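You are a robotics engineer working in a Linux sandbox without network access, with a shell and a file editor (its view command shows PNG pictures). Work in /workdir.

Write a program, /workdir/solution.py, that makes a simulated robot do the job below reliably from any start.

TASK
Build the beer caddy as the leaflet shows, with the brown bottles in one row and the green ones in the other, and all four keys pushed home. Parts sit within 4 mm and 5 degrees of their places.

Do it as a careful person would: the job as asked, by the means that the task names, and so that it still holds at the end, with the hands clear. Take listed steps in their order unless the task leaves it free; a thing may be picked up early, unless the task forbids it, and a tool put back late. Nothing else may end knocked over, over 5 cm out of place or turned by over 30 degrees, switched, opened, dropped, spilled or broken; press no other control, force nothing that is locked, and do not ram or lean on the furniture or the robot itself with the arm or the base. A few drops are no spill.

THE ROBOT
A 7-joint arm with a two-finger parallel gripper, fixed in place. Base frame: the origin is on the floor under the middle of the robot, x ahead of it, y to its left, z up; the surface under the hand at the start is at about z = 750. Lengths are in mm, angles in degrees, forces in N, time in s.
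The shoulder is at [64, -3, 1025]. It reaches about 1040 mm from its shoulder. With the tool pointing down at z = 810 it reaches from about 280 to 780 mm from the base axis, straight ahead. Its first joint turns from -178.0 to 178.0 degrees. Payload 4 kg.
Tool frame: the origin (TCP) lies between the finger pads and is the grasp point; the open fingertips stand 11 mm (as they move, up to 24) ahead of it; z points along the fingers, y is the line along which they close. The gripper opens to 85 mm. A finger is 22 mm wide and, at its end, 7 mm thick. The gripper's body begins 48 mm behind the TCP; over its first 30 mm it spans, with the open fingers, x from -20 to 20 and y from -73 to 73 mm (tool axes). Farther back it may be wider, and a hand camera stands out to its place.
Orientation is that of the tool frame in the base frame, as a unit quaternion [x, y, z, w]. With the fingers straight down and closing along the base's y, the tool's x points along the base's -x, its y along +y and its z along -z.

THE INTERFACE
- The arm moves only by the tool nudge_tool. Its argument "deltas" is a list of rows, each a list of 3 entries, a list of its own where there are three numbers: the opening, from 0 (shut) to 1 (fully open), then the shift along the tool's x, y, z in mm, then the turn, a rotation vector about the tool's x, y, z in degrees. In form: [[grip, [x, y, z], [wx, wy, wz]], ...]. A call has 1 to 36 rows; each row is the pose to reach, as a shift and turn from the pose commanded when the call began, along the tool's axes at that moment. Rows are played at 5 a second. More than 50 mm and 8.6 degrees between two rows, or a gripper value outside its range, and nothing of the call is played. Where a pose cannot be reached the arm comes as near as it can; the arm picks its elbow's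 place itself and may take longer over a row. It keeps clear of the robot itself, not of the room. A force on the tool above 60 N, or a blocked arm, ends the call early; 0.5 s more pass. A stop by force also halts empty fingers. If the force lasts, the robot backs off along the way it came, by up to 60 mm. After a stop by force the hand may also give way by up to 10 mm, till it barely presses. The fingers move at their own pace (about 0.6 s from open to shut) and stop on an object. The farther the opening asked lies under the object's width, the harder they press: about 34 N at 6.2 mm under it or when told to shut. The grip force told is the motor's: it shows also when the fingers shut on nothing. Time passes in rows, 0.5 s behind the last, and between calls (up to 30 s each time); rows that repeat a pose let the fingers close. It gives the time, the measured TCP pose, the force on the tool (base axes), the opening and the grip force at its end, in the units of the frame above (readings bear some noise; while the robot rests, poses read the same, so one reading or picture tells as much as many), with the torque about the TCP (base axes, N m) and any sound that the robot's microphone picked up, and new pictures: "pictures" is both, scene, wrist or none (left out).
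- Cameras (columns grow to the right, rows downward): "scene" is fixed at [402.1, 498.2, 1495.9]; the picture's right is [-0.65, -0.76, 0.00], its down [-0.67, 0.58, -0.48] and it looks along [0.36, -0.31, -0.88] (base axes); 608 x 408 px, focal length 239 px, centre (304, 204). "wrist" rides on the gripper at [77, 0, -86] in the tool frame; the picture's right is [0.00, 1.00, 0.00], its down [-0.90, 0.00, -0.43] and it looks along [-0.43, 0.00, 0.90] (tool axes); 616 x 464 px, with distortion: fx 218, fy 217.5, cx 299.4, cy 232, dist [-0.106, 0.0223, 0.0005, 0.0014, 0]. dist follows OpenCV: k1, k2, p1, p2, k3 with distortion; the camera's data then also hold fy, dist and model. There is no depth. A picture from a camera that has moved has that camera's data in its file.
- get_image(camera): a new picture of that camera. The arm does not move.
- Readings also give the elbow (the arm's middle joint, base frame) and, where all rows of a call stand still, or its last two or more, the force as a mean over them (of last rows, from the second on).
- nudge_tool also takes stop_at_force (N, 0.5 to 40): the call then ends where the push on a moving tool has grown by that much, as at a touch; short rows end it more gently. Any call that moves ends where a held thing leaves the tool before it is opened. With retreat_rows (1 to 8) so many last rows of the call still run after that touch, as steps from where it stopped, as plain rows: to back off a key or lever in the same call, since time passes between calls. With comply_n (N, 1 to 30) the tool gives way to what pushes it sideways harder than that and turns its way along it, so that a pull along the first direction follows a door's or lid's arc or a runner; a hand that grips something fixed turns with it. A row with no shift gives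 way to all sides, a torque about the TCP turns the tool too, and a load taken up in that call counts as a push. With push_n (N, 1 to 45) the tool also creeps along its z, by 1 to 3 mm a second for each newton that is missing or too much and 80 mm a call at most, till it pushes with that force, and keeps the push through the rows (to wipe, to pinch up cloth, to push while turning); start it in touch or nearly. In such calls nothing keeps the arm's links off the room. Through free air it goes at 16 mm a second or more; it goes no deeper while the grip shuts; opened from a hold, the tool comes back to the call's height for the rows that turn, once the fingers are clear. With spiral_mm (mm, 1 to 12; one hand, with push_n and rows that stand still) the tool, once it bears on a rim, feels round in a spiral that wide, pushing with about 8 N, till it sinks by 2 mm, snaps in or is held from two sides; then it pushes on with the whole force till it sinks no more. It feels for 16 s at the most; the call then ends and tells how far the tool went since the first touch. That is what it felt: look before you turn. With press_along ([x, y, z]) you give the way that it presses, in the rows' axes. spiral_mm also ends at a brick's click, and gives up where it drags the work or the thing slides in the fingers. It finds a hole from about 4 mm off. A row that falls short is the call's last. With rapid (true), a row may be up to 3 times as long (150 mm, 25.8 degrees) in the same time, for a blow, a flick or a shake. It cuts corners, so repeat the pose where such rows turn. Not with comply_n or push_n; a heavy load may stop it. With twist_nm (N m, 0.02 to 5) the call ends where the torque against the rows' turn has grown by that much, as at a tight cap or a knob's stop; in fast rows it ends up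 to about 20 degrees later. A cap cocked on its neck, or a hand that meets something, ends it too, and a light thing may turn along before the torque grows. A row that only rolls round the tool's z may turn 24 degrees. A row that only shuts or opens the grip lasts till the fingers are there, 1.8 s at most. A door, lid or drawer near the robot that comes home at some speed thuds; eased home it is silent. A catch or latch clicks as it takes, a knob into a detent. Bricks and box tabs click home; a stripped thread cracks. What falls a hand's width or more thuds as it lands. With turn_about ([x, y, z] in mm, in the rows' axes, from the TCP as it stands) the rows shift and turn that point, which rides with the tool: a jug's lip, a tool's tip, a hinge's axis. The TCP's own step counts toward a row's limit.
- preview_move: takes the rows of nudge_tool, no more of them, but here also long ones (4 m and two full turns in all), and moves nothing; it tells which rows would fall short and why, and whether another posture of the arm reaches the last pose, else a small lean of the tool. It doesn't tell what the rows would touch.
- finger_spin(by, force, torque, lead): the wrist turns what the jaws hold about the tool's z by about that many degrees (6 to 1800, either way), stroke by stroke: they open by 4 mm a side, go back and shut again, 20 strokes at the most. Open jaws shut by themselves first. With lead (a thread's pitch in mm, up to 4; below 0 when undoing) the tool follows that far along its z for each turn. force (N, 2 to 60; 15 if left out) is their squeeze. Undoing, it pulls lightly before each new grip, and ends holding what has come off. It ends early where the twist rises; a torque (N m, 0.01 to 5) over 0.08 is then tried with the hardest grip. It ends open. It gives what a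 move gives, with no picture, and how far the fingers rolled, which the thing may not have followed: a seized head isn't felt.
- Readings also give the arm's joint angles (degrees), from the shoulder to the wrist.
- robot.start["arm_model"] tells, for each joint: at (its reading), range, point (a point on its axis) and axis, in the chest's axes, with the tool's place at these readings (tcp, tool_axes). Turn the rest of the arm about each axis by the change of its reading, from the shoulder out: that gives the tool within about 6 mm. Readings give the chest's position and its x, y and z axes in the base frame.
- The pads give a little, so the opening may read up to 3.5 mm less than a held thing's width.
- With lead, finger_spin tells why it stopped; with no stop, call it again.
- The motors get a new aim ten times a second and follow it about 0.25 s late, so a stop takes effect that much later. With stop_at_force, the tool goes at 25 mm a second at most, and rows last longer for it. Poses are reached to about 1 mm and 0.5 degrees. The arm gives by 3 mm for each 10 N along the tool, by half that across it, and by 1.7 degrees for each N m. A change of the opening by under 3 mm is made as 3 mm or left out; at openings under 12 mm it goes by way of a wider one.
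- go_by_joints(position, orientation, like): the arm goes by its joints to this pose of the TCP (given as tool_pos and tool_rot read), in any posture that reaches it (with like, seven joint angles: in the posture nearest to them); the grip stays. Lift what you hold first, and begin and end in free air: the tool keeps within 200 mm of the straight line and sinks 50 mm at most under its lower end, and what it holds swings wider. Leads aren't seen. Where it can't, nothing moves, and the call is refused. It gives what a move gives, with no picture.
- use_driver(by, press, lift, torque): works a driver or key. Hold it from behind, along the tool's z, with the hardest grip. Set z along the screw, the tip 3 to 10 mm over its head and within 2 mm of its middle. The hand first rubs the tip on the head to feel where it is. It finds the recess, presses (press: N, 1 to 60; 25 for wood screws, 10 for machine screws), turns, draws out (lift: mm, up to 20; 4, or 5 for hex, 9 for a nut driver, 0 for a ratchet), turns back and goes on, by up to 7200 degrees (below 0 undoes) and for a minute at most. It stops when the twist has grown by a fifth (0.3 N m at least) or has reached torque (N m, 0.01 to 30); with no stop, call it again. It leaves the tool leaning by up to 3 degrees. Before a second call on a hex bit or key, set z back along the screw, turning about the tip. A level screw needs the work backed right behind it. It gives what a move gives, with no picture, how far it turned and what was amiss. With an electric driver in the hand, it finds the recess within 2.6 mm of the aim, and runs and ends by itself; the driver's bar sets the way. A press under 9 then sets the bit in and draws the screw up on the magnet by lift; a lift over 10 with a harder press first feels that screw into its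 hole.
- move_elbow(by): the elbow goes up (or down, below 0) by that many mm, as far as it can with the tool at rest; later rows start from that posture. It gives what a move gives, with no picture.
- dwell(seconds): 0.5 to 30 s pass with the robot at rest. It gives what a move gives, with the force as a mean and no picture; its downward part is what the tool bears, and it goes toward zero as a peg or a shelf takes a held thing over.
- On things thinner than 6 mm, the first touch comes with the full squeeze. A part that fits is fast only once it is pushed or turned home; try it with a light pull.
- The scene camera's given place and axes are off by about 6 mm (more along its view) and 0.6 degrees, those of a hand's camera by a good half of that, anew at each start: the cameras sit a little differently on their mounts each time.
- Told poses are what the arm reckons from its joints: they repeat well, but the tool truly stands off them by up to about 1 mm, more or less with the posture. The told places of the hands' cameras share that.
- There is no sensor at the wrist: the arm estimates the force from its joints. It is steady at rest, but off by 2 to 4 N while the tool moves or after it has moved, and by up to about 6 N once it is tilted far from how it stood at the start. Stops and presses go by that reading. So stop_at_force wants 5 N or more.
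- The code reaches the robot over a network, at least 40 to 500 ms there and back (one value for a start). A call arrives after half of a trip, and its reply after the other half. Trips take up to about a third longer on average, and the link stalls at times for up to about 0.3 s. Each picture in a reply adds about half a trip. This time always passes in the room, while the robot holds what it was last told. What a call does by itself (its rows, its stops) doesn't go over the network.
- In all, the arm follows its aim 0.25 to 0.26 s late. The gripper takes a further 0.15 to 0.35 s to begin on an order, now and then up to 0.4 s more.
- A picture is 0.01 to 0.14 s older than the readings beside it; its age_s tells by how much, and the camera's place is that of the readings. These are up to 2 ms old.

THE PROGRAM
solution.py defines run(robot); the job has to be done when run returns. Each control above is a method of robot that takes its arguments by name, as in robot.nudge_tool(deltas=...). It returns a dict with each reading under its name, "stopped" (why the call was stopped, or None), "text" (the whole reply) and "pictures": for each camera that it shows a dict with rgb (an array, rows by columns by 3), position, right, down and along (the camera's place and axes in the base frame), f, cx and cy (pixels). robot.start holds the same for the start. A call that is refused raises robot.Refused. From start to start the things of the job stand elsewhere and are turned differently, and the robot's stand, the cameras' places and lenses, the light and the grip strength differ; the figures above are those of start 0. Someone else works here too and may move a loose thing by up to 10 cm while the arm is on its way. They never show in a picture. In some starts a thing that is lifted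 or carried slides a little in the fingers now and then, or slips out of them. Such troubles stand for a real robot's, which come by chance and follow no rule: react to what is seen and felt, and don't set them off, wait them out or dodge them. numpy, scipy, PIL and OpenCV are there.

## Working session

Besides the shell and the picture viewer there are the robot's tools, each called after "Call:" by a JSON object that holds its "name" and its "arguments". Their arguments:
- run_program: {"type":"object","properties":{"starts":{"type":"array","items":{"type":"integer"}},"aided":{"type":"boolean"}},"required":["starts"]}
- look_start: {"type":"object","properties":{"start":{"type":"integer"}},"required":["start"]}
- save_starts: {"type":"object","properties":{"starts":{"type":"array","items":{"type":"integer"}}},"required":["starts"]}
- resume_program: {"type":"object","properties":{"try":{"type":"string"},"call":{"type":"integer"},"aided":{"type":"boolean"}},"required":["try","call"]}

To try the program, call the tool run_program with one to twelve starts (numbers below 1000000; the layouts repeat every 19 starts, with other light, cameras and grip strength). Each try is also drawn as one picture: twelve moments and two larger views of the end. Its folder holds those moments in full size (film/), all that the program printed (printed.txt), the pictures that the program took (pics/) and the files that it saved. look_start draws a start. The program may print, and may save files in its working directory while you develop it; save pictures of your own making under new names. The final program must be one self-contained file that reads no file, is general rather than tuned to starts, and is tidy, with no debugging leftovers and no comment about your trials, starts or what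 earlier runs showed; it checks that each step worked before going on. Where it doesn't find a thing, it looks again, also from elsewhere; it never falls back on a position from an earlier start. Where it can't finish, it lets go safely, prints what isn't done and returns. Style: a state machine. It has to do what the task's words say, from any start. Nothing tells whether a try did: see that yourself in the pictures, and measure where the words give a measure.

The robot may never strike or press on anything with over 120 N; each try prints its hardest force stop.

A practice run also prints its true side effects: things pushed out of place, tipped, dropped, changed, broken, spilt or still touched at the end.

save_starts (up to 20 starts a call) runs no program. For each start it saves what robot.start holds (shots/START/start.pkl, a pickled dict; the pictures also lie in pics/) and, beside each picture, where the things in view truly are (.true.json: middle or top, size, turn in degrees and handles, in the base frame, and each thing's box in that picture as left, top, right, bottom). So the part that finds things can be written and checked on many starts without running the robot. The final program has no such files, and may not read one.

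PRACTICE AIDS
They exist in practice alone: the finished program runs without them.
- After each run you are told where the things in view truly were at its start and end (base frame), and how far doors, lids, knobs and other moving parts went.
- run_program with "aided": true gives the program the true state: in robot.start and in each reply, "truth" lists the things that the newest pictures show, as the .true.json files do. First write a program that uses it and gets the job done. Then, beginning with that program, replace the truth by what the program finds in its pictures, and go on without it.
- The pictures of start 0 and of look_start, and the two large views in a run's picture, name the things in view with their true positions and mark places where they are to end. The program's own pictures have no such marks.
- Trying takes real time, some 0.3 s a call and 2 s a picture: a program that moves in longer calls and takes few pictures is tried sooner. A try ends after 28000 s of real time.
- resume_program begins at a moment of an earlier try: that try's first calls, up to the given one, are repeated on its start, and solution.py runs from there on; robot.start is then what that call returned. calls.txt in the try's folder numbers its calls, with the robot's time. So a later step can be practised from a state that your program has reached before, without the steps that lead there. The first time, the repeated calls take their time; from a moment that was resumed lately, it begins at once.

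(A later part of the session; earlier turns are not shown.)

```bash
cd /workdir; cat src/h_job.py; cat dbg.py
```

```text
# ---------------------------------------------------------------- the job

SURVEY = [hand_pose(point, heading) for point, heading in (
    ((430, -280, 1130), -125), ((450, 0, 1130), -90), ((430, 330, 1130), -50), ((430, 470, 1110), -75),
    ((540, 330, 1080), 205), ((600, 60, 1080), 180), ((470, 180, 1130), 105), ((470, -150, 1130), 75))]
HEADROOM = Shape([box((230, 1100), (-750, 750), (TABLE, TABLE + 280))])
PATIENCE = 8
END_PLAY = 4.0


class Trouble(Exception):
    """Something did not go as planned."""


class Job:
    """The state machine. Each state is a method that returns the next state, or None at the end."""

    def __init__(self, robot):
        self.arm, self.world, self.jobs = Arm(robot), World(), leaflet_jobs()
        self.done = 0
        self.transfer = self.steps = self.held = None
        self.way_out, self.shunned, self.troubles = [], [], 0

    def run(self, state):
        while state:
            try:
                state = state()
            except Trouble as trouble:
                print("Trouble:", trouble)
                state = self.recover

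    # ------------------------------------------------------------ moving and looking

    def travel(self, goal, space=None):
        arm, load, carried = self.arm, None, []
        if self.held is not None:
            carried = [self.transfer.thing]
            load = carry(self.held, carried[0].shape.surface)
        self.way_out = []
        rows = route(arm.aim, arm.roll, goal, space or Space(self.world.bodies(carried)), int(round(arm.width)), load)
        if rows is None:
            raise Trouble("there is no free way")
        if not arm.play(rows, free=True):
            raise Trouble("the arm was stopped on its way")

    def guarded(self, *goals, step=8.0, force=12.0):
        if not self.arm.move(*goals, step=step, stop_at_force=force, free=True):
            raise Trouble("the hand touched something")

    def look_at(self, thing, count, distances):
        views = []
        for _ in range(count):
            goal = viewpoint(self.world, self.arm, thing, views, distances)
            if goal is not None:
                self.travel(goal)
                views.append(self.arm.view())
        return views

    def way(self):
        """The tool's poses that take the held part along its step."""
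        transfer, world = self.transfer, self.world
        return [T @ transfer.put @ inv(self.held) for T in transfer.step.placed(world.floor.pose, world.sway)]

    def short_of(self, goal, along):
        return (goal[:3, 3] - self.arm.pose[:3, 3]) @ along

    def touch(self, goal, along, force=7.0, farther=3):
        """Goes to a pose and a little beyond, till something bears the tool. Returns how far beyond that was."""
        push = self.arm.give(force * along)
        for count in range(1, farther + 1):
            aim = shift(*count * push) @ goal
            if not self.arm.move(aim, step=4, stop_at_force=force + 12) or self.short_of(aim, along) > 0.45 * push @ along:
                break
        return -self.short_of(goal, along)

    def measure_hold(self, slide, swivel):
        """Measures where the part sits in the fingers, and where the caddy is."""
        world, thing = self.world, self.transfer.thing
        fit = fit_hold([self.arm.view()], world, thing, self.held, slide, swivel)
        if thing is not world.floor:
            world.set_caddy(fit.caddy, fit.sway)
        return fit

    def holding(self):
        return self.held is not None and self.arm.width > self.transfer.grasp.width - 4

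    # ------------------------------------------------------------ states: finding things

    def rise(self):
        arm = self.arm
        arm.move(raised(arm.aim, max(0.0, 1110 - arm.aim[2, 3])), opening=FULL_OPENING, free=True)
        return self.survey

    def survey(self):
        world, views = self.world, []
        for goal in sorted((SURVEY, SURVEY[::-1]), key=lambda poses: abs(posture(poses[0])[1] - self.arm.roll))[0]:
            self.travel(goal, Space([(HEADROOM, np.eye(4))]) if world.floor is None else None)
            views.append(self.arm.view())
        if world.floor is None:
            balance(views)
            floor = spot_floor(Chart(views))
            floor = None if floor is None else calibrate(views, floor, (9, 6, 4, 3, 2, 2))
            if floor is None:
                raise Trouble("the caddy's floor is not to be seen")
            world.chart = Chart(views)
            world.rack, world.tray = find_rack(world.chart), find_tray(world.chart)
            if world.rack is None or world.tray is None:
                raise Trouble("the rack or the tray is not to be seen")
            world.leaflet, world.table = find_leaflet(world.chart), find_table(world.chart)
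            world.floor = Thing(floor_kind, floor)
            world.floor.seat = np.eye(4)
            world.things = [world.floor, Thing(handle_kind, world.tray @ HANDLE_REST)]
            world.things += [Thing(kind, world.rack @ T) for kind, T in RACK_SLOTS]
        chart = Chart(views)
        if not locate_caddy(chart, world):
            raise Trouble("the caddy is not to be seen")
        take_stock(chart, world)
        return self.calibrate if world.site is None else self.plan

    def calibrate(self):
        world = self.world
        views = self.look_at(world.floor, 4, (230, 280, 330))
        floor = calibrate(views + world.chart.views, world.floor.pose, (3, 2, 2), world.bodies([world.floor]))
        if floor is None:
            raise Trouble("the caddy's floor is not where it was")
        world.set_caddy(floor)
        world.site = choose_site(world, self.jobs)
        if world.site is None:
            raise Trouble("there is no room to build in")
        return self.plan

    # ------------------------------------------------------------ states: moving one part

    def plan(self):
        world, floor = self.world, self.world.floor
        if self.done == len(self.jobs):
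            return self.finish
        small = [t for t in world.loose() if t.kind in BOTTLES + (key_kind,)]
        astray = self.done == 0 and norm(carry(floor.pose, FLOOR.corners)[:, None] - carry(world.site, FLOOR.corners)).min(1).max() > 8
        in_the_way = within(WORK_ZONE, world.site, small) + within(FLOOR, floor.pose, small, 4) if self.done < 4 else []
        if in_the_way:
            things = in_the_way[:1]
            self.steps = [step for spot in free_spots(world, things[0]) for step in rest_steps(things[0], spot)
                          if things[0].kind is key_kind or tilt_of(step.way[-1]) < 45]
        elif astray:
            things, self.steps = [floor], [rest_step(floor_kind, world.site)]
        else:
            self.steps = self.jobs[self.done]
            things = world.loose(self.steps[0].kind)
        self.transfer = plan_transfer(world, things, self.steps, self.shunned)
        if self.transfer is None:
            self.shunned = []
            raise Trouble("no way to take a " + self.steps[0].kind.name)
        return self.inspect

    def inspect(self):
        """Keys and lying things get a closer look from two sides."""
        world, thing = self.world, self.transfer.thing
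        if thing.kind is key_kind or tilt_of(thing.pose) > 45:
            views, before = self.look_at(thing, 2, (200, 250, 310, 380)), thing.pose
            if thing.kind is key_kind:
                score, thing.pose = fit_key(views, world, carry(thing.pose, KEY_HEAD))
                found = score > 0.3
            else:
                fit = refit(views, world, thing)
                found, thing.pose = fit.found, fit.pose
            if not found:
                raise Trouble("the " + thing.kind.name + " is not where it was")
            thing.pose = min((thing.pose @ spin for spin in thing.kind.symmetries), key=lambda T: norm(unscrew(inv(before) @ T)[3:]))
            if norm(carry(thing.pose, thing.shape.corners) - carry(before, thing.shape.corners)).max() > 1.5:
                self.transfer = plan_transfer(world, [thing], self.steps, self.shunned)
                if self.transfer is None:
                    return self.plan
        return self.pick

    def pick(self):
        arm, transfer = self.arm, self.transfer
        thing, grasp = transfer.thing, transfer.grasp
        self.shunned.append((thing, grasp))
        self.travel(thing.pose @ transfer.take @ grasp.hold @ shift(z=-STANDOFF))
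        fit = refit([arm.view()], self.world, thing)
        if not fit.found:
            self.shunned.pop()
            raise Trouble("the " + thing.kind.name + " is not where it was")
        thing.pose = fit.pose
        goal = thing.pose @ transfer.take @ grasp.hold
        self.way_out = [goal @ shift(z=-STANDOFF)]
        arm.move(self.way_out[0], opening=grasp.opening, free=True)
        self.guarded(goal @ shift(z=-12), goal, force=10)
        arm.grip(0)
        if abs(arm.width + 1 - grasp.width) > 3.5:
            raise Trouble("the fingers missed the " + thing.kind.name)
        self.shunned.pop()
        error = unscrew(inv(arm.pose) @ goal)
        self.held = screw(error * (1, 0, 1, 0, 1, 0)) @ inv(grasp.hold)
        self.way_out = [raised(arm.aim, LIFT)]
        self.guarded(self.way_out[0], force=25)
        return self.carry

    def carry(self):
        way = self.way()
        self.travel(way[0])
        self.way_out = way[-3::-1][1:]
        if not self.arm.move(*way[:-2], step=16, free=True):
            raise Trouble("the part touched something")
        return self.align

    def align(self):
        for _ in range(3):
            self.held = self.measure_hold(1.5, 0.7).held
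            goal = self.way()[-3]
            if norm(unscrew(inv(self.arm.pose) @ goal) * (1, 1, 1, 2, 2, 2)) < 3:
                break
            self.guarded(goal, step=4)
        return self.insert

    def insert(self):
        arm, world, step = self.arm, self.world, self.transfer.step
        built_in = step.seat is not None
        self.way_out = self.way()[-2::-1]
        gate, end = self.way()[-2:]
        along = (end - gate)[:3, 3] / norm((end - gate)[:3, 3])
        if step.kind is end_kind and built_in:
            self.guarded(raised(gate, 4), step=4)
            sunk = self.touch(gate, -UP)
            self.held = inv(gate) @ raised(gate @ self.held, sunk)
            gate, end = self.way()[-2:]
        arm.move(gate, step=4, free=step.kind is not end_kind)
        for entry in step.entries:
            self.enter(end, along, entry)
        if abs(along[2]) < 0.5:
            self.slide_home(along)
        elif step.kind is short_kind and built_in:
            self.guarded(end, step=3)
        else:
            self.guarded(shift(*-3 * along) @ end, step=5)
            beyond = self.touch(end, along)
            self.held = inv(end) @ shift(*-beyond * along) @ end @ self.held
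            arm.move(self.way()[-1])
        if built_in and step.kind is key_kind and world.built(handle_kind) and self.done == len(self.jobs) - 2:
            self.centre_handle()
        return self.release

    def enter(self, end, along, entry):
        """Takes the part past a rim, feeling round in wider circles while it catches."""
        arm = self.arm
        u = np.cross(along, (0.6, 0.8, 0.0) if abs(along[2]) > 0.5 else UP)
        u, v = u / norm(u), np.cross(along, u / norm(u))
        depths = np.arange(entry + 2.0, max(entry - 6.1, 0.9), -1.0)
        for radius in (0.0, 1.2, 2.2, 3.2):
            if not arm.move(shift(*-(entry + 3) * along) @ end, step=5, stop_at_force=14):
                raise Trouble("the part is stuck")
            rows = [shift(*-depth * along + radius * (np.cos(1.4 * i) * u + np.sin(1.4 * i) * v)) @ end
                    for i, depth in enumerate(depths)]
            inside = shift(*-depths[-1] * along) @ end
            if arm.play(rows + [inside], stop_at_force=14) and self.short_of(inside, along) < 1.8:
                return
            if not self.holding():
                break
            arm.move(shift(*-(entry + 4) * along) @ end, step=4, free=True)
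        raise Trouble("the part does not go in")

    def slide_home(self, along):
        """Pushes an end or the handle a little past its place, since the floor gives way to an end, and the ends lean
        along with the handle."""
        arm = self.arm
        if self.transfer.thing.kind is handle_kind:
            self.guarded(shift(*END_PLAY * along) @ self.way()[-1], self.way()[-1], step=4, force=16)
            return
        for _ in range(4):
            arm.move(shift(*2.5 * along) @ self.way()[-1], step=5, stop_at_force=16)
            self.measure_hold(0.7, 0.4)
            if self.short_of(self.way()[-1], along) < 0.6:
                return
        raise Trouble("the end does not go home")

    def centre_handle(self):
        """Pushes the handle by its first key, till that bears on the end and the other hole is free."""
        world = self.world
        if abs(world.sway) > 0.8:
            inward = -np.sign(self.transfer.step.seat[0, 3]) * world.floor.pose[:3, 0]
            world.set_caddy(world.floor.pose, 0.0)
            self.arm.move(shift(*END_PLAY * inward) @ self.way()[-1], step=2, stop_at_force=8)
            self.arm.move(self.way()[-1], step=2)

    def release(self):
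        arm, transfer = self.arm, self.transfer
        thing, step = transfer.thing, transfer.step
        if not self.holding():
            raise Trouble("the " + thing.kind.name + " has slipped out")
        arm.grip(max(transfer.grasp.opening, 16))
        if step.seat is None:
            rest, pose = step.way[-1] @ transfer.put, arm.pose @ self.held
            thing.pose = shift(*(pose - rest)[:2, 3]) @ rest
        else:
            thing.seat = step.seat
            self.world.set_caddy(self.world.floor.pose)
        self.held = None
        self.way_out = [arm.aim @ shift(z=-STANDOFF)]
        self.guarded(self.way_out[0], force=15)
        if step.seat is not None:
            return self.verify
        return self.survey if transfer.attempts else self.plan

    def verify(self):
        world, thing, step = self.world, self.transfer.thing, self.transfer.step
        shortfalls = (0, 3, -3, 6, -6, 10) if thing.kind is handle_kind else (0, 4, 8, 14)
        fit = fit_seat([self.arm.view()], world, thing, step.along, shortfalls)
        world.set_caddy(fit.caddy, world.sway + fit.values[0] if thing.kind is handle_kind else fit.sway)
        if thing.kind is handle_kind:
            self.jobs[-2:] = sorted(self.jobs[-2:], key=lambda job: -job[0].seat[0, 3] * world.sway)
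        self.done += 1
        self.troubles, self.shunned = 0, []
        return self.plan

    # ------------------------------------------------------------ states: troubles, and the end

    def recover(self):
        """Backs out. A part that is still held is tried again, then put back; else the robot takes stock anew."""
        arm, transfer = self.arm, self.transfer
        self.troubles += 1
        if not self.holding():
            self.held = None
            if arm.opening == 0:
                arm.grip(max(transfer.grasp.opening, 16))
        way_out, self.way_out = self.way_out or [raised(arm.aim, 15)], []
        arm.move(*way_out, step=5, stop_at_force=30, free=True)
        if self.troubles > PATIENCE:
            return self.give_up
        if self.held is None:
            return self.survey
        transfer.attempts += 1
        if transfer.attempts == 3:
            self.shunned.append((transfer.thing, transfer.grasp))
            transfer.step, transfer.put = return_step(transfer.thing), transfer.take
        return self.carry

    def give_up(self):
        print("Not done:", ", ".join(job[0].title for job in self.jobs[self.done:]))
        return None

    def finish(self):
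        self.travel(SURVEY[1])
        return None


def run(robot):
    job = Job(robot)
    job.run(job.rise)


# ================= dev only
import pickle as _pk, time as _time, os as _os, traceback as _tb, io as _io
np.set_printoptions(precision=1, suppress=True, linewidth=200)
RESUME = None
STOP = None
_G = globals()
_LOG = []
def _registry():
    reg = {}
    for n, v in list(_G.items()):
        if isinstance(v, (Shape, Kind)) or (isinstance(v, type) and v.__module__ == Job.__module__): reg[n] = v
        if isinstance(v, Kind):
            for i, g in enumerate(v.grasps): reg['%s#%d' % (n, i)] = g
    return reg
_REG = _registry(); _IDS = {id(v): n for n, v in _REG.items()}
class _P(_pk.Pickler):
    def persistent_id(self, o):
        if isinstance(o, _Robot): return 'robot'
        if isinstance(o, View): return 'none'
        return _IDS.get(id(o))
class _U(_pk.Unpickler):
    def persistent_load(self, n): return _R[0] if n == 'robot' else None if n == 'none' else _REG[n]
_R = [None]; _J = [None]; _SEEN = set()
class _Robot:
    def __init__(s, r, n=0): s.r, s.n, s.start, s.Refused, s.truth, s.t = r, n, r.start, r.Refused, None, 0
    def __getattr__(s, name):
        f = getattr(s.r, name)
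        def call(**k):
            out = f(**k); s.n += 1; s.t = out.get('time', s.t)
            if 'truth' in out and name == 'get_image': s.truth = out['truth']
            if name == 'nudge_tool':
                extra = {a: b for a, b in out.items() if not a.startswith('joints allow') and a not in ('mean force', 'stopped', 'text', 'time', 'tool_pos', 'tool_rot', 'ft_force', 'ft_torque', 'gripper_width', 'finger_force', 'joint angles', 'elbow', 'chest position', 'chest axes', 'pictures', 'truth')}
                _F.write('   #%d rows %d sf %s p %s F %s w %.1f q %s\n' % (s.n, len(k['deltas']), k.get('stop_at_force'), np.array(out['tool_pos']), np.array(out['ft_force']), out['gripper_width'], np.round(out['joint angles']).astype(int)))
                if out['stopped'] or extra: _say('   #%d STOP' % s.n, (out['stopped'] or '')[:60], {a: b for a, b in extra.items() if a not in (out['stopped'] or '')} or '', np.array(out['ft_force']))
            return out
        return call
_F = open('detail.txt', 'w', buffering=1)
def _say(*a):
    _F.write(' '.join(map(str, a)) + '\n')
def _truth(kind, pose):
    tr = _R[0].truth
    if not tr: return ''
    tr = tr['things'] if isinstance(tr, dict) else tr
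    c = carry(pose, kind.shape.centre); word = {'brown bottle': 'amber', 'green bottle': 'bottle'}.get(kind.name, kind.name)
    m = [t for t in tr if word in t['name'] and 'centre' in t]
    if not m: return 'T?'
    t = min(m, key=lambda t: norm(t['centre'] - c))
    if kind in BOTTLES and norm(t['centre'] - c) > 45: return 'T?'
    return 'T-est %s yaw %s tilt %s/%.1f' % ((t['centre'] - c) @ pose[:3, :3], '-' if kind in BOTTLES else '%.1f' % wrap(t['yaw'] - yaw_of(pose), 90), t['tilt'], tilt_of(pose))
_view0 = Arm.view
def _view(self):
    v = _view0(self); v.n = _R[0].n; job = _J[0]; tr = _R[0].truth
    if tr and job and job.world.site is not None:
        mine = [carry(v.tool @ job.held if job.held is not None and t is job.transfer.thing else t.pose, t.shape.centre) for t in job.world.things]
        for t in (tr['things'] if isinstance(tr, dict) else tr):
            if 'centre' in t and any(k in t['name'] for k in ('caddy', 'divider', 'key', 'ale bottle')) and norm(np.array(mine) - t['centre']).min() > 4 and (t['name'], tuple(t['centre'])) not in _SEEN:
                _SEEN.add((t['name'], tuple(t['centre']))); _say('   UNEXPECTED', t['name'], t['centre'], 'yaw', t['yaw'], 'tilt', t['tilt'], 'off %.0f' % norm(np.array(mine) - t['centre']).min())
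    return v
Arm.view = _view
def _rec(name, views, things):
    _LOG.append(dict(name=name, views=[(v.n, v.tool, v.opening) for v in views], told=[v.told[:3,3] for v in views], mount=views[0].camera.mount, gains=views[0].camera.gains, things=[(_IDS[id(s)], T) for s, T in things]))
    return '[%d] %s pic %s' % (len(_LOG) - 1, name, views[-1].n)
def _wrap(name, report):
    f = _G[name]
    def g(*a, **k):
        t = _time.process_time(); r = f(*a, **k)
        try: _say('  ', report(r, *a, **k), '(%.1fs)' % (_time.process_time() - t))
        except Exception: _say(_tb.format_exc())
        return r
    _G[name] = g
_wrap('refit', lambda f, views, w, th: '%s %s d %s sh %.2f n %d %s' % (_rec('refit', views, [(th.shape, f.pose)] + w.bodies([th])), th.kind.name, f.values, f.share, f.count, _truth(th.kind, f.pose)))
_wrap('fit_hold', lambda f, views, w, th, held, *a: '%s xzp %s sd %s cad %s sh %.2f n %d %s | %s' % (_rec('hold', views, [(th.shape, views[-1].tool @ f.held)] + [(t.shape, f.caddy @ swayed(t.seat, f.sway)) for t in w.built() if t is not th]), f.values[[0, 2, 4]], f.spread[[0, 2, 4]], f.values[6:], f.share, f.count, _truth(th.kind, views[-1].tool @ f.held), _truth(floor_kind, f.caddy).split(' yaw')[0]))
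def _seat(f, w, th):
    seat = swayed(th.seat, w.sway if th.kind is handle_kind else f.sway); pv = shift(*carry(seat, th.shape.centre)); return f.caddy @ pv @ screw(f.values[:6]) @ inv(pv) @ seat
_wrap('fit_seat', lambda f, views, w, th, *a: '%s d %s cad %s sh %.2f n %d %s' % (_rec('seat', views, [(th.shape, _seat(f, w, th))] + [(t.shape, f.caddy @ swayed(t.seat, f.sway)) for t in w.built() if t is not th]), f.values[:6], f.values[6:], f.share, f.count, _truth(th.kind, _seat(f, w, th))))
_wrap('fit_key', lambda r, views, w, head: '%s score %.2f at %s z %s %s' % (_rec('key', views, [(KEY, r[1])]), r[0], carry(r[1], KEY.centre), np.round(r[1][2, :3] * 100), _truth(key_kind, r[1])))
_wrap('calibrate', lambda r, views, *a: 'mount %s %s' % (np.round(unscrew(views[0].camera.mount), 2).tolist(), None if r is None else (r[:2, 3], round(yaw_of(r), 2), _truth(floor_kind, r))))
_wrap('choose_site', lambda r, *a: 'site %s' % (None if r is None else (r[:2, 3], round(yaw_of(r))),))
_wrap('plan_transfer', lambda r, *a: 'plan %s' % (None if r is None else '%s: %s at %s tilt %d g%d -> %s' % (r.step.title, r.thing.kind.name, r.thing.middle, tilt_of(r.thing.pose), r.thing.kind.grasps.index(r.grasp), r.step.way[-1][:3, 3])))
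_wrap('take_stock', lambda r, ch, w: '%s %s' % (_rec('stock', ch.views, w.bodies()), ['%s %d,%d t%d' % (t.kind.name[:5], *t.middle[:2], tilt_of(t.pose)) for t in w.loose()]))
_touch0 = Job.touch
def _touch(self, *a, **k):
    r = _touch0(self, *a, **k); _say('   touch beyond %.1f' % r); return r
Job.touch = _touch
def _save(job, name):
    _os.makedirs('st', exist_ok=True); ch = job.world.chart
    if ch is not None: keep = ch.maps, ch.grid; ch.maps, ch.grid = {}, None
    reply = job.arm.reply; job.arm.reply = None
    with open('st/%d_%s.pkl' % (_R[0].n, name), 'wb') as f: _P(f).dump((job, name, _R[0].n))
    job.arm.reply = reply
    if ch is not None: ch.maps, ch.grid = keep
def _state(name):
    f = getattr(Job, name)
    def g(self):
        _J[0] = self
        _say('%s  call %d t %.0f real %.0f job %d' % (name.upper(), _R[0].n, _R[0].t, _time.time() - _T0, self.done))
        if name in ('plan', 'carry', 'align', 'insert', 'recover', 'pick', 'finish', 'check'): _save(self, name)
        if STOP is not None and name == 'plan' and self.done >= STOP: return None
        try: return f(self)
        except Trouble as e: _say('TROUBLE', e); raise
    g.__name__ = name; setattr(Job, name, g)
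for _n in 'rise survey calibrate plan inspect pick carry align insert release verify press recover check finish put_down give_up'.split():
    if hasattr(Job, _n): _state(_n)
def run(robot):
    global _T0
    _T0 = _time.time(); _R[0] = _Robot(robot)
    try:
        if RESUME:
            job, name, _R[0].n = _U(_io.BytesIO(__import__('base64').b64decode(RESUME))).load(); job.arm.read(robot.start)
            if job.world.chart is not None: job.world.chart.views = []
            fresh = Job.__new__(Job); a0 = Arm.__init__; Arm.__init__ = lambda s, r: None; fresh.__init__(None); Arm.__init__ = a0
            for k, v in fresh.__dict__.items(): job.__dict__.setdefault(k, v)
            if name == 'plan' and job.done < 16: job.jobs = fresh.jobs
            for k, v in World().__dict__.items(): job.world.__dict__.setdefault(k, v)
            job.run(getattr(job, name))
        else:
            job = Job(_R[0]); job.run(job.rise)
        print('END job', job.done, 'calls', _R[0].n, 't %.0f real %.0f' % (_R[0].t, _time.time() - _T0))
    except Exception:
        print(_tb.format_exc()[-900:])
    finally:
        _pk.dump(_LOG, open('log.pkl', 'wb'))
```

```bash
cd /workdir; cat d.sh t.sh show.py; ls runs | tail -8; ./d.sh 17.2 0 140 | cut -c1-220
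```

```text
#!/bin/bash
# d.sh RUN [fromcall] [tocall] [v]: compact view of detail.txt
python3 - "$@" <<'P'
import sys,glob,re
f=glob.glob('/workdir/runs/%s/detail.txt'%(sys.argv[1].replace('.','_start') if '.' in sys.argv[1] else sys.argv[1]+'_*'))[0]; a=[x for x in sys.argv[2:] if x.isdigit()]
lo=int(a[0]) if a else 0; hi=int(a[1]) if len(a)>1 else 10**9; v='v' in sys.argv; n=0; pend=''
for l in open(f):
    m=re.match(r'\s+#(\d+)|[A-Z_]+  call (\d+)',l)
    if m: n=int(m.group(1) or m.group(2))
    if not lo<=n<=hi: continue
    l=re.sub(r' +',' ',l.rstrip()).replace('[ ','[').replace(' ]',']'); l=re.sub(r' \(\d\.\ds\)','',l)
    if l.startswith(' #') and 'STOP' not in l:
        if not v: continue
        if 'q' not in sys.argv: l=l.split(' q [')[0]
    m=re.match(r'([A-Z_]+) call (\d+) t (\d+) real (\d+) job (\d+)',l)
    if m: pend+=('%s@%s(j%s) '%(m.group(1),m.group(2),m.group(5)) if m.group(1)=='PLAN' else '%s@%s '%(m.group(1).lower(),m.group(2))); continue
    print((pend+l)[:260]); pend=''
print(pend)
P
#!/bin/bash
# t.sh RUN : only the troubles of each start of a run
cd /workdir; for d in $(ls -d runs/$1_* | sort -V); do s=${d##*start}; echo "== $1.$s $(tail -1 $d/printed.txt | cut -c1-200)"; ./d.sh $1.$s | awk '/PLAN@/{match($0,/PLAN@[0-9]+\(j[0-9]+\)/); j=substr($0,RSTART,RLENGTH); p=$0; sub(/.*plan /,"",p); shown=0} /TROUBLE|UNEXPECTED|STOP|Traceback/{if(!shown){print j, substr(p,1,75); shown=1}; print "     " substr($0,1,150)}' | head -${2:-25}; done
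exec(open('/workdir/dev.py').read())
# show.py RUN idx[:view] ... [s=scale] [c=cols] [raw] [full]
run=glob.glob('/workdir/runs/%s'%(sys.argv[1].replace('.','_start') if '.' in sys.argv[1] else sys.argv[1]+'_*'))[0]; L=pickle.load(open(run+'/log.pkl','rb')); opt=dict(a.split('=') for a in sys.argv[2:] if '=' in a); ims=[]
_PICS={}
def logview(r,j,run=run):
    n,tool,op=r['views'][j]; cam=Camera(); cam.mount,cam.gains=r['mount'],r['gains']
    if run not in _PICS: _PICS[run]=[(f[:-5],np.array(json.load(open(f))['position'])) for f in sorted(glob.glob(run+'/pics/*_wrist.json'))]
    eye=carry(tool,NOMINAL[:3,3]); f=min(_PICS[run],key=lambda p:norm(p[1]-(r['told'][j] if 'told' in r else eye)))[0]
    v=loadview(f,cam,op); v.tool=tool; v.file=f; return v
if __name__=='__main__':
  for a in [a for a in sys.argv[2:] if a[0].isdigit()]:
    r=L[int(a.split(':')[0])]; th=[(globals()[n],T) for n,T in r['things'] if n not in('PEDESTAL','LEAFLET')]
    for j in ([int(a.split(':')[1])] if ':' in a else range(len(r['views']))):
        v=logview(r,j); crop=(0,0,616,464)
        if 'full' not in sys.argv:
            P=v.pixels(carry(th[0][1],th[0][0].corners)); pad=int(opt.get('pad',25)); lo=np.clip(P.min(0)-pad,0,(600,450)); hi=np.clip(P.max(0)+pad,16,(616,464)); crop=(*lo,*hi)
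        if 'crop' in opt: crop=eval(opt['crop'])
        if 'raw' in sys.argv or 'both' in sys.argv: ims.append(overlay(v,[],s=int(opt.get('s',2)),crop=crop))
        if 'raw' not in sys.argv: ims.append(overlay(v,th,s=int(opt.get('s',2)),crop=crop))
  tile(ims,int(opt.get('c',3)))
016_start0
016_start1
016_start2
016_start3
017_start0
017_start1
017_start2
017_start3Traceback (most recent call last):
  File "<stdin>", line 2, in <module>
IndexError: list index out of range
```

```bash
cd /workdir; ./d.sh 017.2 0 150 | cut -c1-220
```

```text
rise@1 survey@2  mount [3.22, 1.87, -5.97, -0.55, -0.09, -0.21] (array([512.2, -90.4]), np.float64(35.76), 'T-est [-0.2 -1.7 0.] yaw 0.2 tilt 0/0.0')
 [0] key pic 18 score 0.81 at [563. 117. 761.] z [0. 100. 0.] T-est [0.6 -0. 1.3] yaw -0.3 tilt 90/90.0
 [1] key pic 18 score 0.94 at [519.2 168.9 782.] z [0. 0. 100.] T-est [-1.9 -0.9 0.] yaw 0.7 tilt 0/0.0
 [2] key pic 18 score 0.86 at [636.2 117.7 772.] z [0. 0. 100.] T-est [0.6 -1.8 0.] yaw -0.7 tilt 0/0.0
 [3] key pic 18 score 1.00 at [397.4 187.3 780.] z [0. 0. 100.] T-est [-1.4 -0.5 0.] yaw -0.4 tilt 0/0.0
 [4] stock pic 18 ['handl 479,222 t0', 'short 417,-269 t0', 'short 577,-263 t0', 'long 499,-310 t0', 'side 500,-354 t0', 'side 502,-398 t0', 'end 504,-442 t0', 'end 505,-486 t0', 'brown 478,290 t0', 'brown 374,290 t0', '
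calibrate@18  mount [1.71, 1.13, -5.81, -0.62, 0.07, -0.15] (array([512.3, -90.4]), np.float64(35.76), 'T-est [-0.4 -1.7 0.] yaw 0.2 tilt 0/0.0')
 site (array([445., -51.]), 90)
PLAN@26(j0)  plan set down the floor: floor at [512.3 -90.4 763.] tilt 0 g0 -> [445. -51. 750.]
inspect@26 pick@26  [5] refit pic 28 floor d [-0.3 0. 0.] sh 0.98 n 328 T-est [-0.2 -1.9 0.] yaw 0.2 tilt 0/0.0
carry@32  #33 STOP stopped in row 7: the held thing left the tool; the commande {'heard': 'thud'} [0.1 -1. 0.3]
TROUBLE the arm was stopped on its way
recover@33 survey@35  UNEXPECTED caddy floor [538.0, -92.0, 763.0] yaw 18.0 tilt 0 off 26
 [6] key pic 51 score 0.81 at [563.1 117.1 761.] z [0. 100. 0.] T-est [0.4 -0. 1.3] yaw -0.1 tilt 90/90.0
 [7] key pic 51 score 0.96 at [519.3 169.1 782.] z [0. 0. 100.] T-est [-2.1 -0.7 0.] yaw 0.1 tilt 0/0.0
 [8] key pic 51 score 0.87 at [636.4 117.9 772.] z [0. 0. 100.] T-est [0.4 -2. 0.] yaw -1.1 tilt 0/0.0
 [9] key pic 51 score 0.96 at [397.1 187.6 780.] z [0. 0. 100.] T-est [-1.7 -0.7 0.] yaw -2.7 tilt 0/0.0
 [10] stock pic 51 ['handl 479,222 t0', 'short 417,-269 t0', 'short 577,-263 t0', 'long 499,-310 t0', 'side 500,-354 t0', 'side 502,-398 t0', 'end 504,-442 t0', 'end 505,-486 t0', 'brown 479,291 t0', 'brown 373,290 t0', 
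PLAN@51(j0)  plan set down the floor: floor at [537.8 -90.4 763.] tilt 0 g0 -> [445. -51. 750.]
inspect@51 pick@51  [11] refit pic 53 floor d [-0.3 0.2 -0.1] sh 0.97 n 308 T-est [-0.1 -1.9 0.] yaw 0.2 tilt 0/0.0
carry@57 align@59  UNEXPECTED caddy floor [445.0, -53.0, 774.0] yaw -90.0 tilt 4 off 7
 [12] hold pic 60 xzp [-1.1 -0.7 0.] sd [0.6 1. 0.7] cad [0. 0. 0. 0. 0.] sh 0.71 n 80 T-est [-2.6 -0.1 -7.9] yaw 0.2 tilt 4/0.1 | T-est [-76.7 63.7 11.]
insert@60  touch beyond -0.5
release@64 PLAN@66(j0)  plan end: end at [504.1 -442.1 892.] tilt 0 g16 -> [102. 0. 0.]
inspect@66 pick@66  [13] refit pic 68 end d [0.3 0.3 0.1] sh 0.89 n 193 T-est [-0.5 -1.2 0.] yaw -0.3 tilt 0/0.0
carry@72 align@74  UNEXPECTED caddy end [434.0, 99.0, 893.0] yaw -90.0 tilt 6 off 10
 [14] hold pic 75 xzp [-1.6 -0. -0.8] sd [0.7 0.8 0.3] cad [-0.5 0.2 0.4 0. 0.] sh 0.64 n 119 T-est [6.9 1.8 -1.1] yaw -0.1 tilt 6/0.9 | T-est [-1.5 -0.5 -0.4]
insert@75  #76 STOP stopped in row 4: the force on the tool changed by as much a [0.7 -0.7 0.9]
TROUBLE the hand touched something
recover@76 carry@77 align@79  UNEXPECTED caddy end [434.0, 100.0, 894.0] yaw -90.0 tilt 7 off 10
 [15] hold pic 80 xzp [-0.6 0.6 -1.] sd [0.8 0.8 0.3] cad [-0.1 -0.1 0.2 0. 0.] sh 0.62 n 115 T-est [6.8 0.9 0.3] yaw -0.4 tilt 7/1.1 | T-est [-1.4 -0.4 -0.2]
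insert@80  touch beyond -6.0
 UNEXPECTED caddy floor [445.0, -91.0, 763.0] yaw -90.0 tilt 0 off 39
 UNEXPECTED caddy end [437.0, 49.0, 891.0] yaw -90.0 tilt 5 off 12
 [16] hold pic 87 xzp [-0.7 -0.2 -0.8] sd [0.6 0.7 0.3] cad [0.9 -0.7 0.1 -0.3 0.] sh 0.66 n 123 T-est [5.5 0.8 8.5] yaw -0.1 tilt 5/1.0 | T-est [-40.3 0. -0.1]
release@87 verify@89  UNEXPECTED caddy floor [446.0, -93.0, 763.0] yaw -90.0 tilt 0 off 42
 UNEXPECTED caddy end [427.0, 50.0, 884.0] yaw -90.0 tilt 0 off 19
 [17] seat pic 90 d [1.4 7.7 -0.3 -4.2 0.2 -0.7] cad [-1.9 1. 0.1 0.9 0. 0.] sh 0.73 n 162 T-est [8.4 0.8 0.9] yaw 0.1 tilt 0/4.2
PLAN@90(j1)  plan end: end at [505.8 -486. 892.] tilt 0 g4 -> [-102. 0. 0.]
inspect@90 pick@90  [18] refit pic 92 end d [0.1 0.4 -0.1] sh 0.86 n 222 T-est [0. -1.3 0.] yaw -0.1 tilt 0/0.0
carry@96 align@98  UNEXPECTED caddy floor [446.0, -103.0, 796.0] yaw -90.0 tilt 21 off 60
 [19] hold pic 99 xzp [-0.6 -0.9 -0.3] sd [0.7 0.8 0.2] cad [1.8 2.6 -0. 0.2 0. 0.1] sh 0.74 n 130 T-est [0.1 2.1 1.7] yaw -0.4 tilt 2/1.9 | T-est [-52.2 -3.7 33.]
 [20] hold pic 101 xzp [0.2 -0.2 -0.2] sd [0.7 0.7 0.2] cad [0.3 0.7 -0. 0.9 0. -0.] sh 0.74 n 133 T-est [-0.6 1.6 1.5] yaw 0.3 tilt 3/2.3 | T-est [-52.5 -3.5 33.]
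 UNEXPECTED caddy end [447.0, -212.0, 903.0] yaw -89.0 tilt 3 off 4
 [21] hold pic 103 xzp [1. -0.9 -0.3] sd [0.7 0.7 0.3] cad [0.3 0.4 -0.1 0.4 0. 0.] sh 0.75 n 140 T-est [0.2 1.8 0.5] yaw -0.6 tilt 3/2.5 | T-est [-52.8 -3.5 33.1]
insert@104  touch beyond -3.0
 UNEXPECTED caddy floor [445.0, -85.0, 781.0] yaw -90.0 tilt 11 off 39
 UNEXPECTED caddy end [446.0, -172.0, 905.0] yaw -88.0 tilt 12 off 27
 UNEXPECTED caddy end [427.0, 149.0, 846.0] yaw -90.0 tilt 47 off 82
 [22] hold pic 111 xzp [-0.2 -0.1 -0.1] sd [0.6 0.6 0.3] cad [1.5 -1.4 0. 0.7 0. 0.] sh 0.22 n 47 T-est [-1.1 18.4 20.2] yaw -0.1 tilt 12/1.8 | T-est [-36.3 -1.4 18.]
release@111  #113 STOP stopped in row 1: the held thing left the tool; the commande [0.2 -1.4 -0.2]
TROUBLE the hand touched something
recover@113 survey@114  UNEXPECTED caddy floor [445.0, -81.0, 764.0] yaw -90.0 tilt 1 off 32
 UNEXPECTED caddy end [438.0, -43.0, 785.0] yaw -88.0 tilt 89 off 23
 UNEXPECTED caddy end [428.0, 165.0, 803.0] yaw -89.0 tilt 69 off 45
 [23] key pic 130 score 0.80 at [563.2 117.1 761.] z [0. 100. 0.] T-est [0.4 -0. 1.3] yaw -0.6 tilt 90/90.0
 [24] key pic 130 score 0.96 at [519. 169.5 782.] z [0. 0. 100.] T-est [-1.5 -1. 0.] yaw -0.4 tilt 0/0.0
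 [25] key pic 130 score 0.88 at [636.2 117.9 772.] z [0. 0. 100.] T-est [0.6 -2. 0.] yaw -0.2 tilt 0/0.0
 [26] stock pic 130 ['handl 479,222 t0', 'short 417,-269 t0', 'short 577,-263 t0', 'long 499,-310 t0', 'side 500,-354 t0', 'side 502,-398 t0', 'brown 479,290 t0', 'brown 369,291 t0', 'brown 762,296 t90', 'green 593,396 t
PLAN@130(j1)  plan None
TROUBLE no way to take a end
recover@130 survey@131  UNEXPECTED wedge key [398.0, 186.0, 780.0] yaw 94.0 tilt 1 off 89
 [27] key pic 147 score 0.79 at [563. 117. 761.] z [0. 100. 0.] T-est [0.6 -0. 1.3] yaw -0.7 tilt 90/90.0
 [28] key pic 147 score 0.88 at [636.4 117.8 772.] z [0. 0. 100.] T-est [0.5 -1.8 0.] yaw -0.4 tilt 0/0.0
 [29] key pic 147 score 0.92 at [519. 169.5 782.] z [0. 0. 100.] T-est [-1.4 -1. 0.] yaw 0.3 tilt 0/0.0
 [30] stock pic 147 ['handl 479,222 t0', 'short 417,-269 t0', 'short 577,-263 t0', 'long 499,-310 t0', 'side 500,-354 t0', 'side 502,-398 t0', 'brown 479,290 t0', 'brown 370,291 t0', 'brown 762,296 t89', 'green 593,396 t
PLAN@147(j1)  plan None
TROUBLE no way to take a end
recover@147 survey@148 
```

```bash
cd /workdir; ./d.sh 017.1 | grep -E "hold|TROUBLE|STOP|PLAN|touch" | cut -c1-190 | head -90
```

```text
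PLAN@26(j0)  plan set down the floor: floor at [518. -24.8 763.] tilt 0 g0 -> [420. 11. 750.]
TROUBLE the fingers missed the floor
PLAN@49(j0)  plan set down the floor: floor at [472. 3.4 763.] tilt 0 g1 -> [420. 11. 750.]
carry@55 align@57  [12] hold pic 58 xzp [-1.1 -0.3 0.] sd [0.5 0.7 0.5] cad [0. 0. 0. 0. 0.] sh 0.84 n 123 T-est [-1.5 -1.5 -1.9] yaw -0.5 tilt 1/0.3 | T-est [48.5 19. 16.]
insert@58  touch beyond -0.5
release@62 PLAN@64(j0)  plan end: end at [484.3 -370.8 892.] tilt 0 g0 -> [102. 0. 0.]
carry@71 align@73  [14] hold pic 74 xzp [0.6 -0.4 0.1] sd [0.6 0.6 0.3] cad [-1. -0.7 0.2 -0.5 0.] sh 0.96 n 168 T-est [0.7 -0. -0.5] yaw 0.0 tilt 0/0.2 | T-est [-0. -1.1 -0.2]
insert@74  touch beyond -0.3
 [15] hold pic 81 xzp [0.2 0.4 0.] sd [0.4 0.4 0.2] cad [-0.6 0.1 0.2 0.3 0.] sh 0.93 n 164 T-est [0.4 0.7 -0.8] yaw -0.2 tilt 1/0.5 | T-est [-0.4 -0.3 -0.2]
PLAN@84(j1)  plan end: end at [487.9 -414.7 892.] tilt 0 g0 -> [-102. 0. 0.]
carry@90 align@93  [18] hold pic 94 xzp [0.4 -0.6 0.3] sd [0.5 0.5 0.2] cad [0.7 0.2 0.5 -0.1 0. -0.] sh 0.94 n 166 T-est [0.7 0.3 -0.5] yaw 0.5 tilt 0/0.5 | T-est [-1.3 -0.6 -0.5]
insert@94  touch beyond 0.2
 [19] hold pic 101 xzp [-0. -0. -0.1] sd [0.4 0.4 0.2] cad [-0.2 0.2 0.7 -0.2 0. 0.] sh 0.94 n 166 T-est [0.5 -0.3 -0.6] yaw 0.2 tilt 1/0.7 | T-est [-0.1 -0.8 -0.7]
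PLAN@104(j2)  plan floor key: key at [621. 170.4 772.] tilt 0 g8 -> [115.4 0. 4.]
carry@114 align@116  [23] hold pic 117 xzp [-0.4 -0.9 0.1] sd [0.8 0.9 0.6] cad [-0.7 -0.8 -0.1 0.3 0. -0. 0.] sh 0.76 n 38 T-est [0.2 -0.4 -1.] yaw -0.3 tilt 0/0.1 | T-est [0.3 -0. 0.1]
insert@117  touch beyond -1.0
PLAN@126(j3)  plan set down the key: key at [335.3 255.1 772.] tilt 0 g6 -> [330. 575. 750.]
carry@136 align@139  [27] hold pic 140 xzp [-0.1 0.9 -0.2] sd [0.7 0.8 0.6] cad [0. 0. 0. 0. 0. 0. 0.] sh 0.77 n 37 T-est [0.5 0.6 0.9] yaw -0.1 tilt 1/0.3 | T-est [-0.3 0. 0.]
insert@140  touch beyond 0.9
release@144 PLAN@146(j3)  plan floor key: key at [329.8 574.5 772.] tilt 0 g8 -> [-115.4 0. 4.]
carry@157 align@160  [30] hold pic 161 xzp [-0.8 0.3 -0.1] sd [0.8 0.9 0.6] cad [-0.6 1.6 0.5 0.1 0. 0. 0.] sh 0.45 n 22 T-est [0.2 -0.2 -0.] yaw 0.5 tilt 1/0.0 | T-est [0.2 -1.6 -0.5]
insert@161  touch beyond 0.4
PLAN@170(j4)  plan side: side at [477.2 -283.1 798.] tilt 0 g0 -> [0. 67.5 35.]
carry@176 align@178  [33] hold pic 179 xzp [-0. -0.6 0.1] sd [1.5 1. 0.6] cad [0.4 -0.4 0.7 -0.1 0. 0.3 0.1] sh 0.98 n 63 T-est [-0.6 -0.6 -0.3] yaw 0.5 tilt 0/0.1 | T-est [-0.1 -0.2 -0.7]
insert@179  touch beyond -5.1
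PLAN@190(j5)  plan side: side at [480.8 -326.9 798.] tilt 0 g0 -> [0. -67.5 35.]
carry@196 align@198  [36] hold pic 199 xzp [-0. -0.1 -0.] sd [1.5 1. 0.6] cad [-0.6 -0.1 0.2 -0.1 0. 0.1 -0.1] sh 0.91 n 60 T-est [0.3 -0.5 -0.3] yaw -0.1 tilt 0/0.1 | T-est [-0. -0.2 -0.2]
insert@199  touch beyond 0.4
PLAN@210(j6)  plan long divider: long divider at [473.6 -239.2 790.5] tilt 0 g7 -> [0. 0. 21.]
 [39] hold pic 219 xzp [0.6 1.2 -0.2] sd [0.5 0.7 0.6] cad [-0.4 -0.2 0.2 0.1 0. 0. 0.] sh 0.72 n 71 T-est [2.6 0.4 -3.7] yaw 0.2 tilt 3/0.2 | T-est [0. -0.2 -0.2]
insert@219 TROUBLE the part does not go in
recover@232 carry@234 align@236  [40] hold pic 237 xzp [-0.5 1.2 -0.6] sd [0.2 0.5 0.4] cad [-1. 0.2 0.3 -0.1 0. 0.1 0.] sh 0.94 n 116 T-est [0.3 0.8 -1.1] yaw -0.4 tilt 0/0.8 | T-est [0. -0
insert@237  touch beyond -1.7
PLAN@246(j7)  plan short divider: short divider at [549.8 -188.9 788.] tilt 0 g0 -> [34. 0. 36.]
 [43] hold pic 255 xzp [1.3 -0.3 0.3] sd [0.7 1.4 0.6] cad [0.6 -0.4 0.2 0. 0. 0.3 0.4] sh 0.97 n 64 T-est [0.5 0.2 -4.] yaw 0.5 tilt 5/2.5 | T-est [-0.9 0.2 -0.2]
PLAN@264(j8)  plan short divider: short divider at [390.3 -201.8 788.] tilt 0 g0 -> [-34. 0. 36.]
carry@270 align@272  [46] hold pic 273 xzp [0.1 -0.4 -0.] sd [0.6 1.3 0.5] cad [0.9 0.3 0.1 -0.1 0. -0.1 0.3] sh 1.00 n 83 T-est [-0. -0.2 -1.1] yaw 0.1 tilt 2/2.3 | T-est [-1.1 -0.4 -0.1]
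PLAN@282(j9)  plan brown bottle: brown bottle at [407.3 337.6 853.5] tilt 0 g0 -> [65.6 33. 26.]
carry@289 align@291  [49] hold pic 292 xzp [-0.3 0.5 -0.4] sd [0.6 0.6 0.4] cad [-0.9 -0.4 -0.2 -0. 0. -0.2 0.2] sh 0.85 n 58 T-est [-1.3 0.5 -0.1] yaw - tilt 0/0.7 | T-est [-0.2 -0.2 0.2]
insert@292  touch beyond 0.3
PLAN@303(j10)  plan brown bottle: brown bottle at [503.1 344.1 853.5] tilt 0 g0 -> [-65.6 33. 26.]
 [52] hold pic 312 xzp [-0.2 0.1 -0.2] sd [1.1 1. 0.4] cad [-0.8 -0.6 0.3 0. 0. 0.2 -0.] sh 0.14 n 9 T-est [12.7 1.9 -15.2] yaw - tilt 10/1.2 | T-est [0.9 -0.2 -0.3]
 [53] hold pic 314 xzp [0.2 0.7 -0.3] sd [1.1 1. 0.6] cad [-0.1 -0.2 0.2 0. 0. 0.2 -0.1] sh 0.20 n 13 T-est [13.8 1.9 -14.3] yaw - tilt 10/1.0 | T-est [1. 0.1 -0.2]
 [54] hold pic 316 xzp [0.3 -0.1 0.2] sd [1.1 1. 0.5] cad [0. 0.3 0.3 0. 0. 0.1 -0.1] sh 0.30 n 19 T-est [15.5 2.3 -14.] yaw - tilt 10/0.8 | T-est [0.9 -0.3 -0.3]
insert@317  #321 STOP stopped in row 4: the force on the tool changed by as much a [0. 1.3 -1.4]
TROUBLE the part is stuck
 [55] hold pic 326 xzp [-0.1 0.1 -0.] sd [1. 0.9 0.5] cad [0.2 0.2 0.4 -0.1 0. 0.1 -0.1] sh 0.37 n 24 T-est [18. 1. -8.4] yaw - tilt 12/0.3 | T-est [0.7 -0.5 -0.4]
insert@326  #334 STOP stopped in row 8: the force on the tool changed by as much a [0.6 1.5 -1.6]
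 #337 STOP stopped in row 10: the force on the tool changed by as much [-0.8 2.4 -0.1]
 #340 STOP stopped in row 10: the force on the tool changed by as much [-0.5 0.9 -0.3]
TROUBLE the part does not go in
 [56] hold pic 346 xzp [-0.1 0. -0.1] sd [1. 0.9 0.5] cad [-0. -0. 0.2 -0.1 0. 0.1 -0.1] sh 0.34 n 22 T-est [19.3 -0.7 -7.4] yaw - tilt 14/0.2 | T-est [0.8 -0.5 -0.2]
insert@346  #351 STOP stopped in row 10: the force on the tool changed by as much [-0.9 2.1 -0.5]
 #354 STOP stopped in row 10: the force on the tool changed by as much [0.4 1.4 0.1]
 #357 STOP stopped in row 10: the force on the tool changed by as much [-0.8 0.6 0.7]
 #360 STOP stopped in row 10: the force on the tool changed by as much [-0.9 1.6 -0.9]
TROUBLE the part does not go in
 [57] hold pic 367 xzp [-0.1 -0.1 -0.] sd [1.2 1.1 0.7] cad [1.4 -0.5 0. -0.3 0. 0. 0.] sh 0.09 n 9 T-est [18.8 -1.9 -6.7] yaw - tilt 14/0.1 | T-est [-0.6 0. -0.]
insert@367 TROUBLE the part does not go in
 [58] hold pic 386 xzp [-0. -0. -0.] sd [1.1 1.1 0.7] cad [0.1 -0.3 -0. -0.2 0. 0. 0.] sh 0.10 n 10 T-est [17.8 -1. -7.6] yaw - tilt 13/0.2 | T-est [-0.7 0.4 0.]
insert@386 TROUBLE the part does not go in
 [59] hold pic 405 xzp [-1.2 -1.4 -0.1] sd [1.1 1.1 0.7] cad [-0.1 0.1 0. 0.1 0. 0. 0.] sh 0.09 n 9 T-est [14.2 0.2 -10.3] yaw - tilt 11/0.2 | T-est [-0.6 0.3 -0.]
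insert@405 TROUBLE the part does not go in
 [60] hold pic 424 xzp [-1.1 -0.9 0.] sd [1. 1. 0.6] cad [0. 0. -0. 0.1 0. 0. 0.] sh 0.12 n 11 T-est [11. 0.3 -11.] yaw - tilt 10/0.0 | T-est [-0.6 0.3 0.]
insert@424 TROUBLE the part does not go in
 [61] hold pic 443 xzp [-0.2 -0.1 -0.] sd [1. 1. 0.6] cad [-0.1 -0.4 -0. -0.2 0. 0. 0.] sh 0.12 n 11 T-est [11.1 -0.4 -10.9] yaw - tilt 10/0.1 | T-est [-0.5 0.7 0.]
insert@443 TROUBLE the part does not go in
 [62] hold pic 462 xzp [-0.1 0. -0.1] sd [1. 1. 0.6] cad [0.1 0.2 -0. 0. 0. 0. 0.] sh 0.15 n 14 T-est [11.8 0.4 -10.4] yaw - tilt 10/0.2 | T-est [-0.6 0.5 0.]
insert@462 TROUBLE the part does not go in
```

```bash
cd /workdir; cat dev.py | head -60; python3 show.py 017.1 33 39 43 52 s=1 c=2 crop=100,0,500,464 raw
```

```text
import glob,json,pickle,os,sys
exec(''.join(open(f).read() for f in sorted(glob.glob('/workdir/src/*.py'))))
NOMINAL=shift(77,0,-86); NOMINAL[:3,:3]=np.array([[0,1,0],[-0.9027,0,-0.4303],[-0.4303,0,0.9027]]).T
def loadview(path,mount,opening=85.):
    d=json.load(open(path+'.json')); d['rgb']=cv2.imread(path+'.png')[...,::-1]
    if not isinstance(mount,Camera): c=Camera(); c.mount=mount; mount=c
    v=View(d,mount,None,opening); v.tool=v.told@inv(NOMINAL)
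    return v
def overlay(v,things,s=3,crop=None,others=(),pad=25):
    im=cv2.resize(v.rgb[...,::-1].astype('u1'),None,fx=s,fy=s,interpolation=cv2.INTER_CUBIC); al=[]
    for sh,T in things:
        P=carry(T,sh.edges(carry(inv(T),v.eye))[0]); ok=v.sees(P,list(things)+list(others))
        for u in v.pixels(P[ok]):
            c=((u+.5)*s-.5); al.append(c); cv2.circle(im,(int(c[0]*16),int(c[1]*16)),12,(255,0,255),-1,cv2.LINE_AA,4)
    if crop is None and al:
        al=np.array(al); l,t=np.maximum(al.min(0)-pad*s,0).astype(int); r,b=(al.max(0)+pad*s).astype(int); return im[t:b,l:r]
    if crop is None: return im
    l,t,r,b=[int(c*s) for c in crop]; return im[t:b,l:r]
def tile(ims,cols,out='v/a.png'):
    rows=[]
    for j in range(0,len(ims),cols):
        H=max(i.shape[0] for i in ims[j:j+cols]); rows.append(np.hstack([cv2.copyMakeBorder(i,0,H-i.shape[0],0,4,0) for i in ims[j:j+cols]]))
    W=max(r.shape[1] for r in rows); cv2.imwrite(out,np.vstack([cv2.copyMakeBorder(r,0,4,0,W-r.shape[1],0) for r in rows]))
def rectv(v,T,xr,yr,s=4,grid=10,lab=20,axes=(0,1),gamma=1):
    xs=np.arange(xr[0],xr[1],1/s); ys=np.arange(yr[1],yr[0],-1/s); X,Y=np.meshgrid(xs,ys)
    P=T[:3,3]+X[...,None]*T[:3,axes[0]]+Y[...,None]*T[:3,axes[1]]; u=v.pixels(P).astype('f4')
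    im=cv2.remap(v.rgb[...,::-1].astype('u1'),u[...,0],u[...,1],cv2.INTER_CUBIC); im=(255*(im/255.)**gamma).astype('u1')
    if grid:
        ov=im.copy()
        for g in range(int(np.ceil(xr[0]/grid))*grid,int(xr[1])+1,grid): a=int(round((g-xr[0])*s)); cv2.line(ov,(a,0),(a,len(ys)),(255,255,0),1)
        for g in range(int(np.ceil(yr[0]/grid))*grid,int(yr[1])+1,grid): a=int(round((yr[1]-g)*s)); cv2.line(ov,(0,a),(len(xs),a),(255,255,0),1)
        im=cv2.addWeighted(im,.7,ov,.3,0)
        for g in range(int(np.ceil(xr[0]/lab))*lab,int(xr[1])+1,lab): cv2.putText(im,str(g),(int((g-xr[0])*s)+1,12),0,.42,(255,0,255),1)
        for g in range(int(np.ceil(yr[0]/lab))*lab,int(yr[1])+1,lab): cv2.putText(im,str(g),(1,int((yr[1]-g)*s)-1),0,.42,(255,0,255),1)
    return im
def edge_report(views,shape,T,others=(),reach=2.5,minn=6):
    """per straight edge: least-squares 3D offset of the picture edges"""
    groups={}
    for v in views:
        pts,ways=shape.edges(carry(inv(T),v.eye)); P=carry(T,pts); ok=v.sees(P,[(shape,T)]+list(others))
        if not ok.any(): continue
        tgt,ac,con=find_edges(v,P[ok],ways[ok]@T[:3,:3].T,reach)
        at=v.pixels(P[ok]); r=np.sum((tgt-at)*ac,1)
        J=np.array([np.sum((v.pixels(P[ok]+.1*T[:3,k])-at)*ac,1)/.1 for k in range(3)]).T
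        for p,w,ri,j,c in zip(pts[ok],ways[ok],r,J,con):
            if c<8: continue
            w=w*np.sign(w[np.argmax(np.abs(w))]); key=tuple(np.round(np.r_[w,p-w*(p@w)],1)+0.); groups.setdefault(key,[]).append(np.r_[j,ri])
    for k,g in sorted(groups.items()):
        g=np.array(g)
        if len(g)<minn: continue
        w=np.ones(len(g))
        for _ in range(6):
            A=(g[:,:3].T*w)@g[:,:3]+np.eye(3)*.05; d=np.linalg.solve(A,g[:,:3].T@(w*g[:,3])); e=g[:,3]-g[:,:3]@d; w=1/(1+(e/.4)**2)
        sd=np.sqrt(np.diag(np.linalg.inv(A)))*.4
        print('dir',*[float(x) for x in k[:3]],'at',*[float(x) for x in k[3:]],'n',len(g),'off',' '.join('%5.2f'%x if s<.5 else '    -' for x,s in zip(d,sd)),'med %.2f'%np.median(np.abs(e)))
np.set_printoptions(precision=2,suppress=True,linewidth=160)
def survey_paths(k): return [f[:-4] for f in sorted(glob.glob(f'/workdir/sv/{k}/*_wrist.png'))][1:]
def truth(k):
    out={}
    for f in glob.glob(f'/workdir/shots/{k}/pics/*.true.json'):
```

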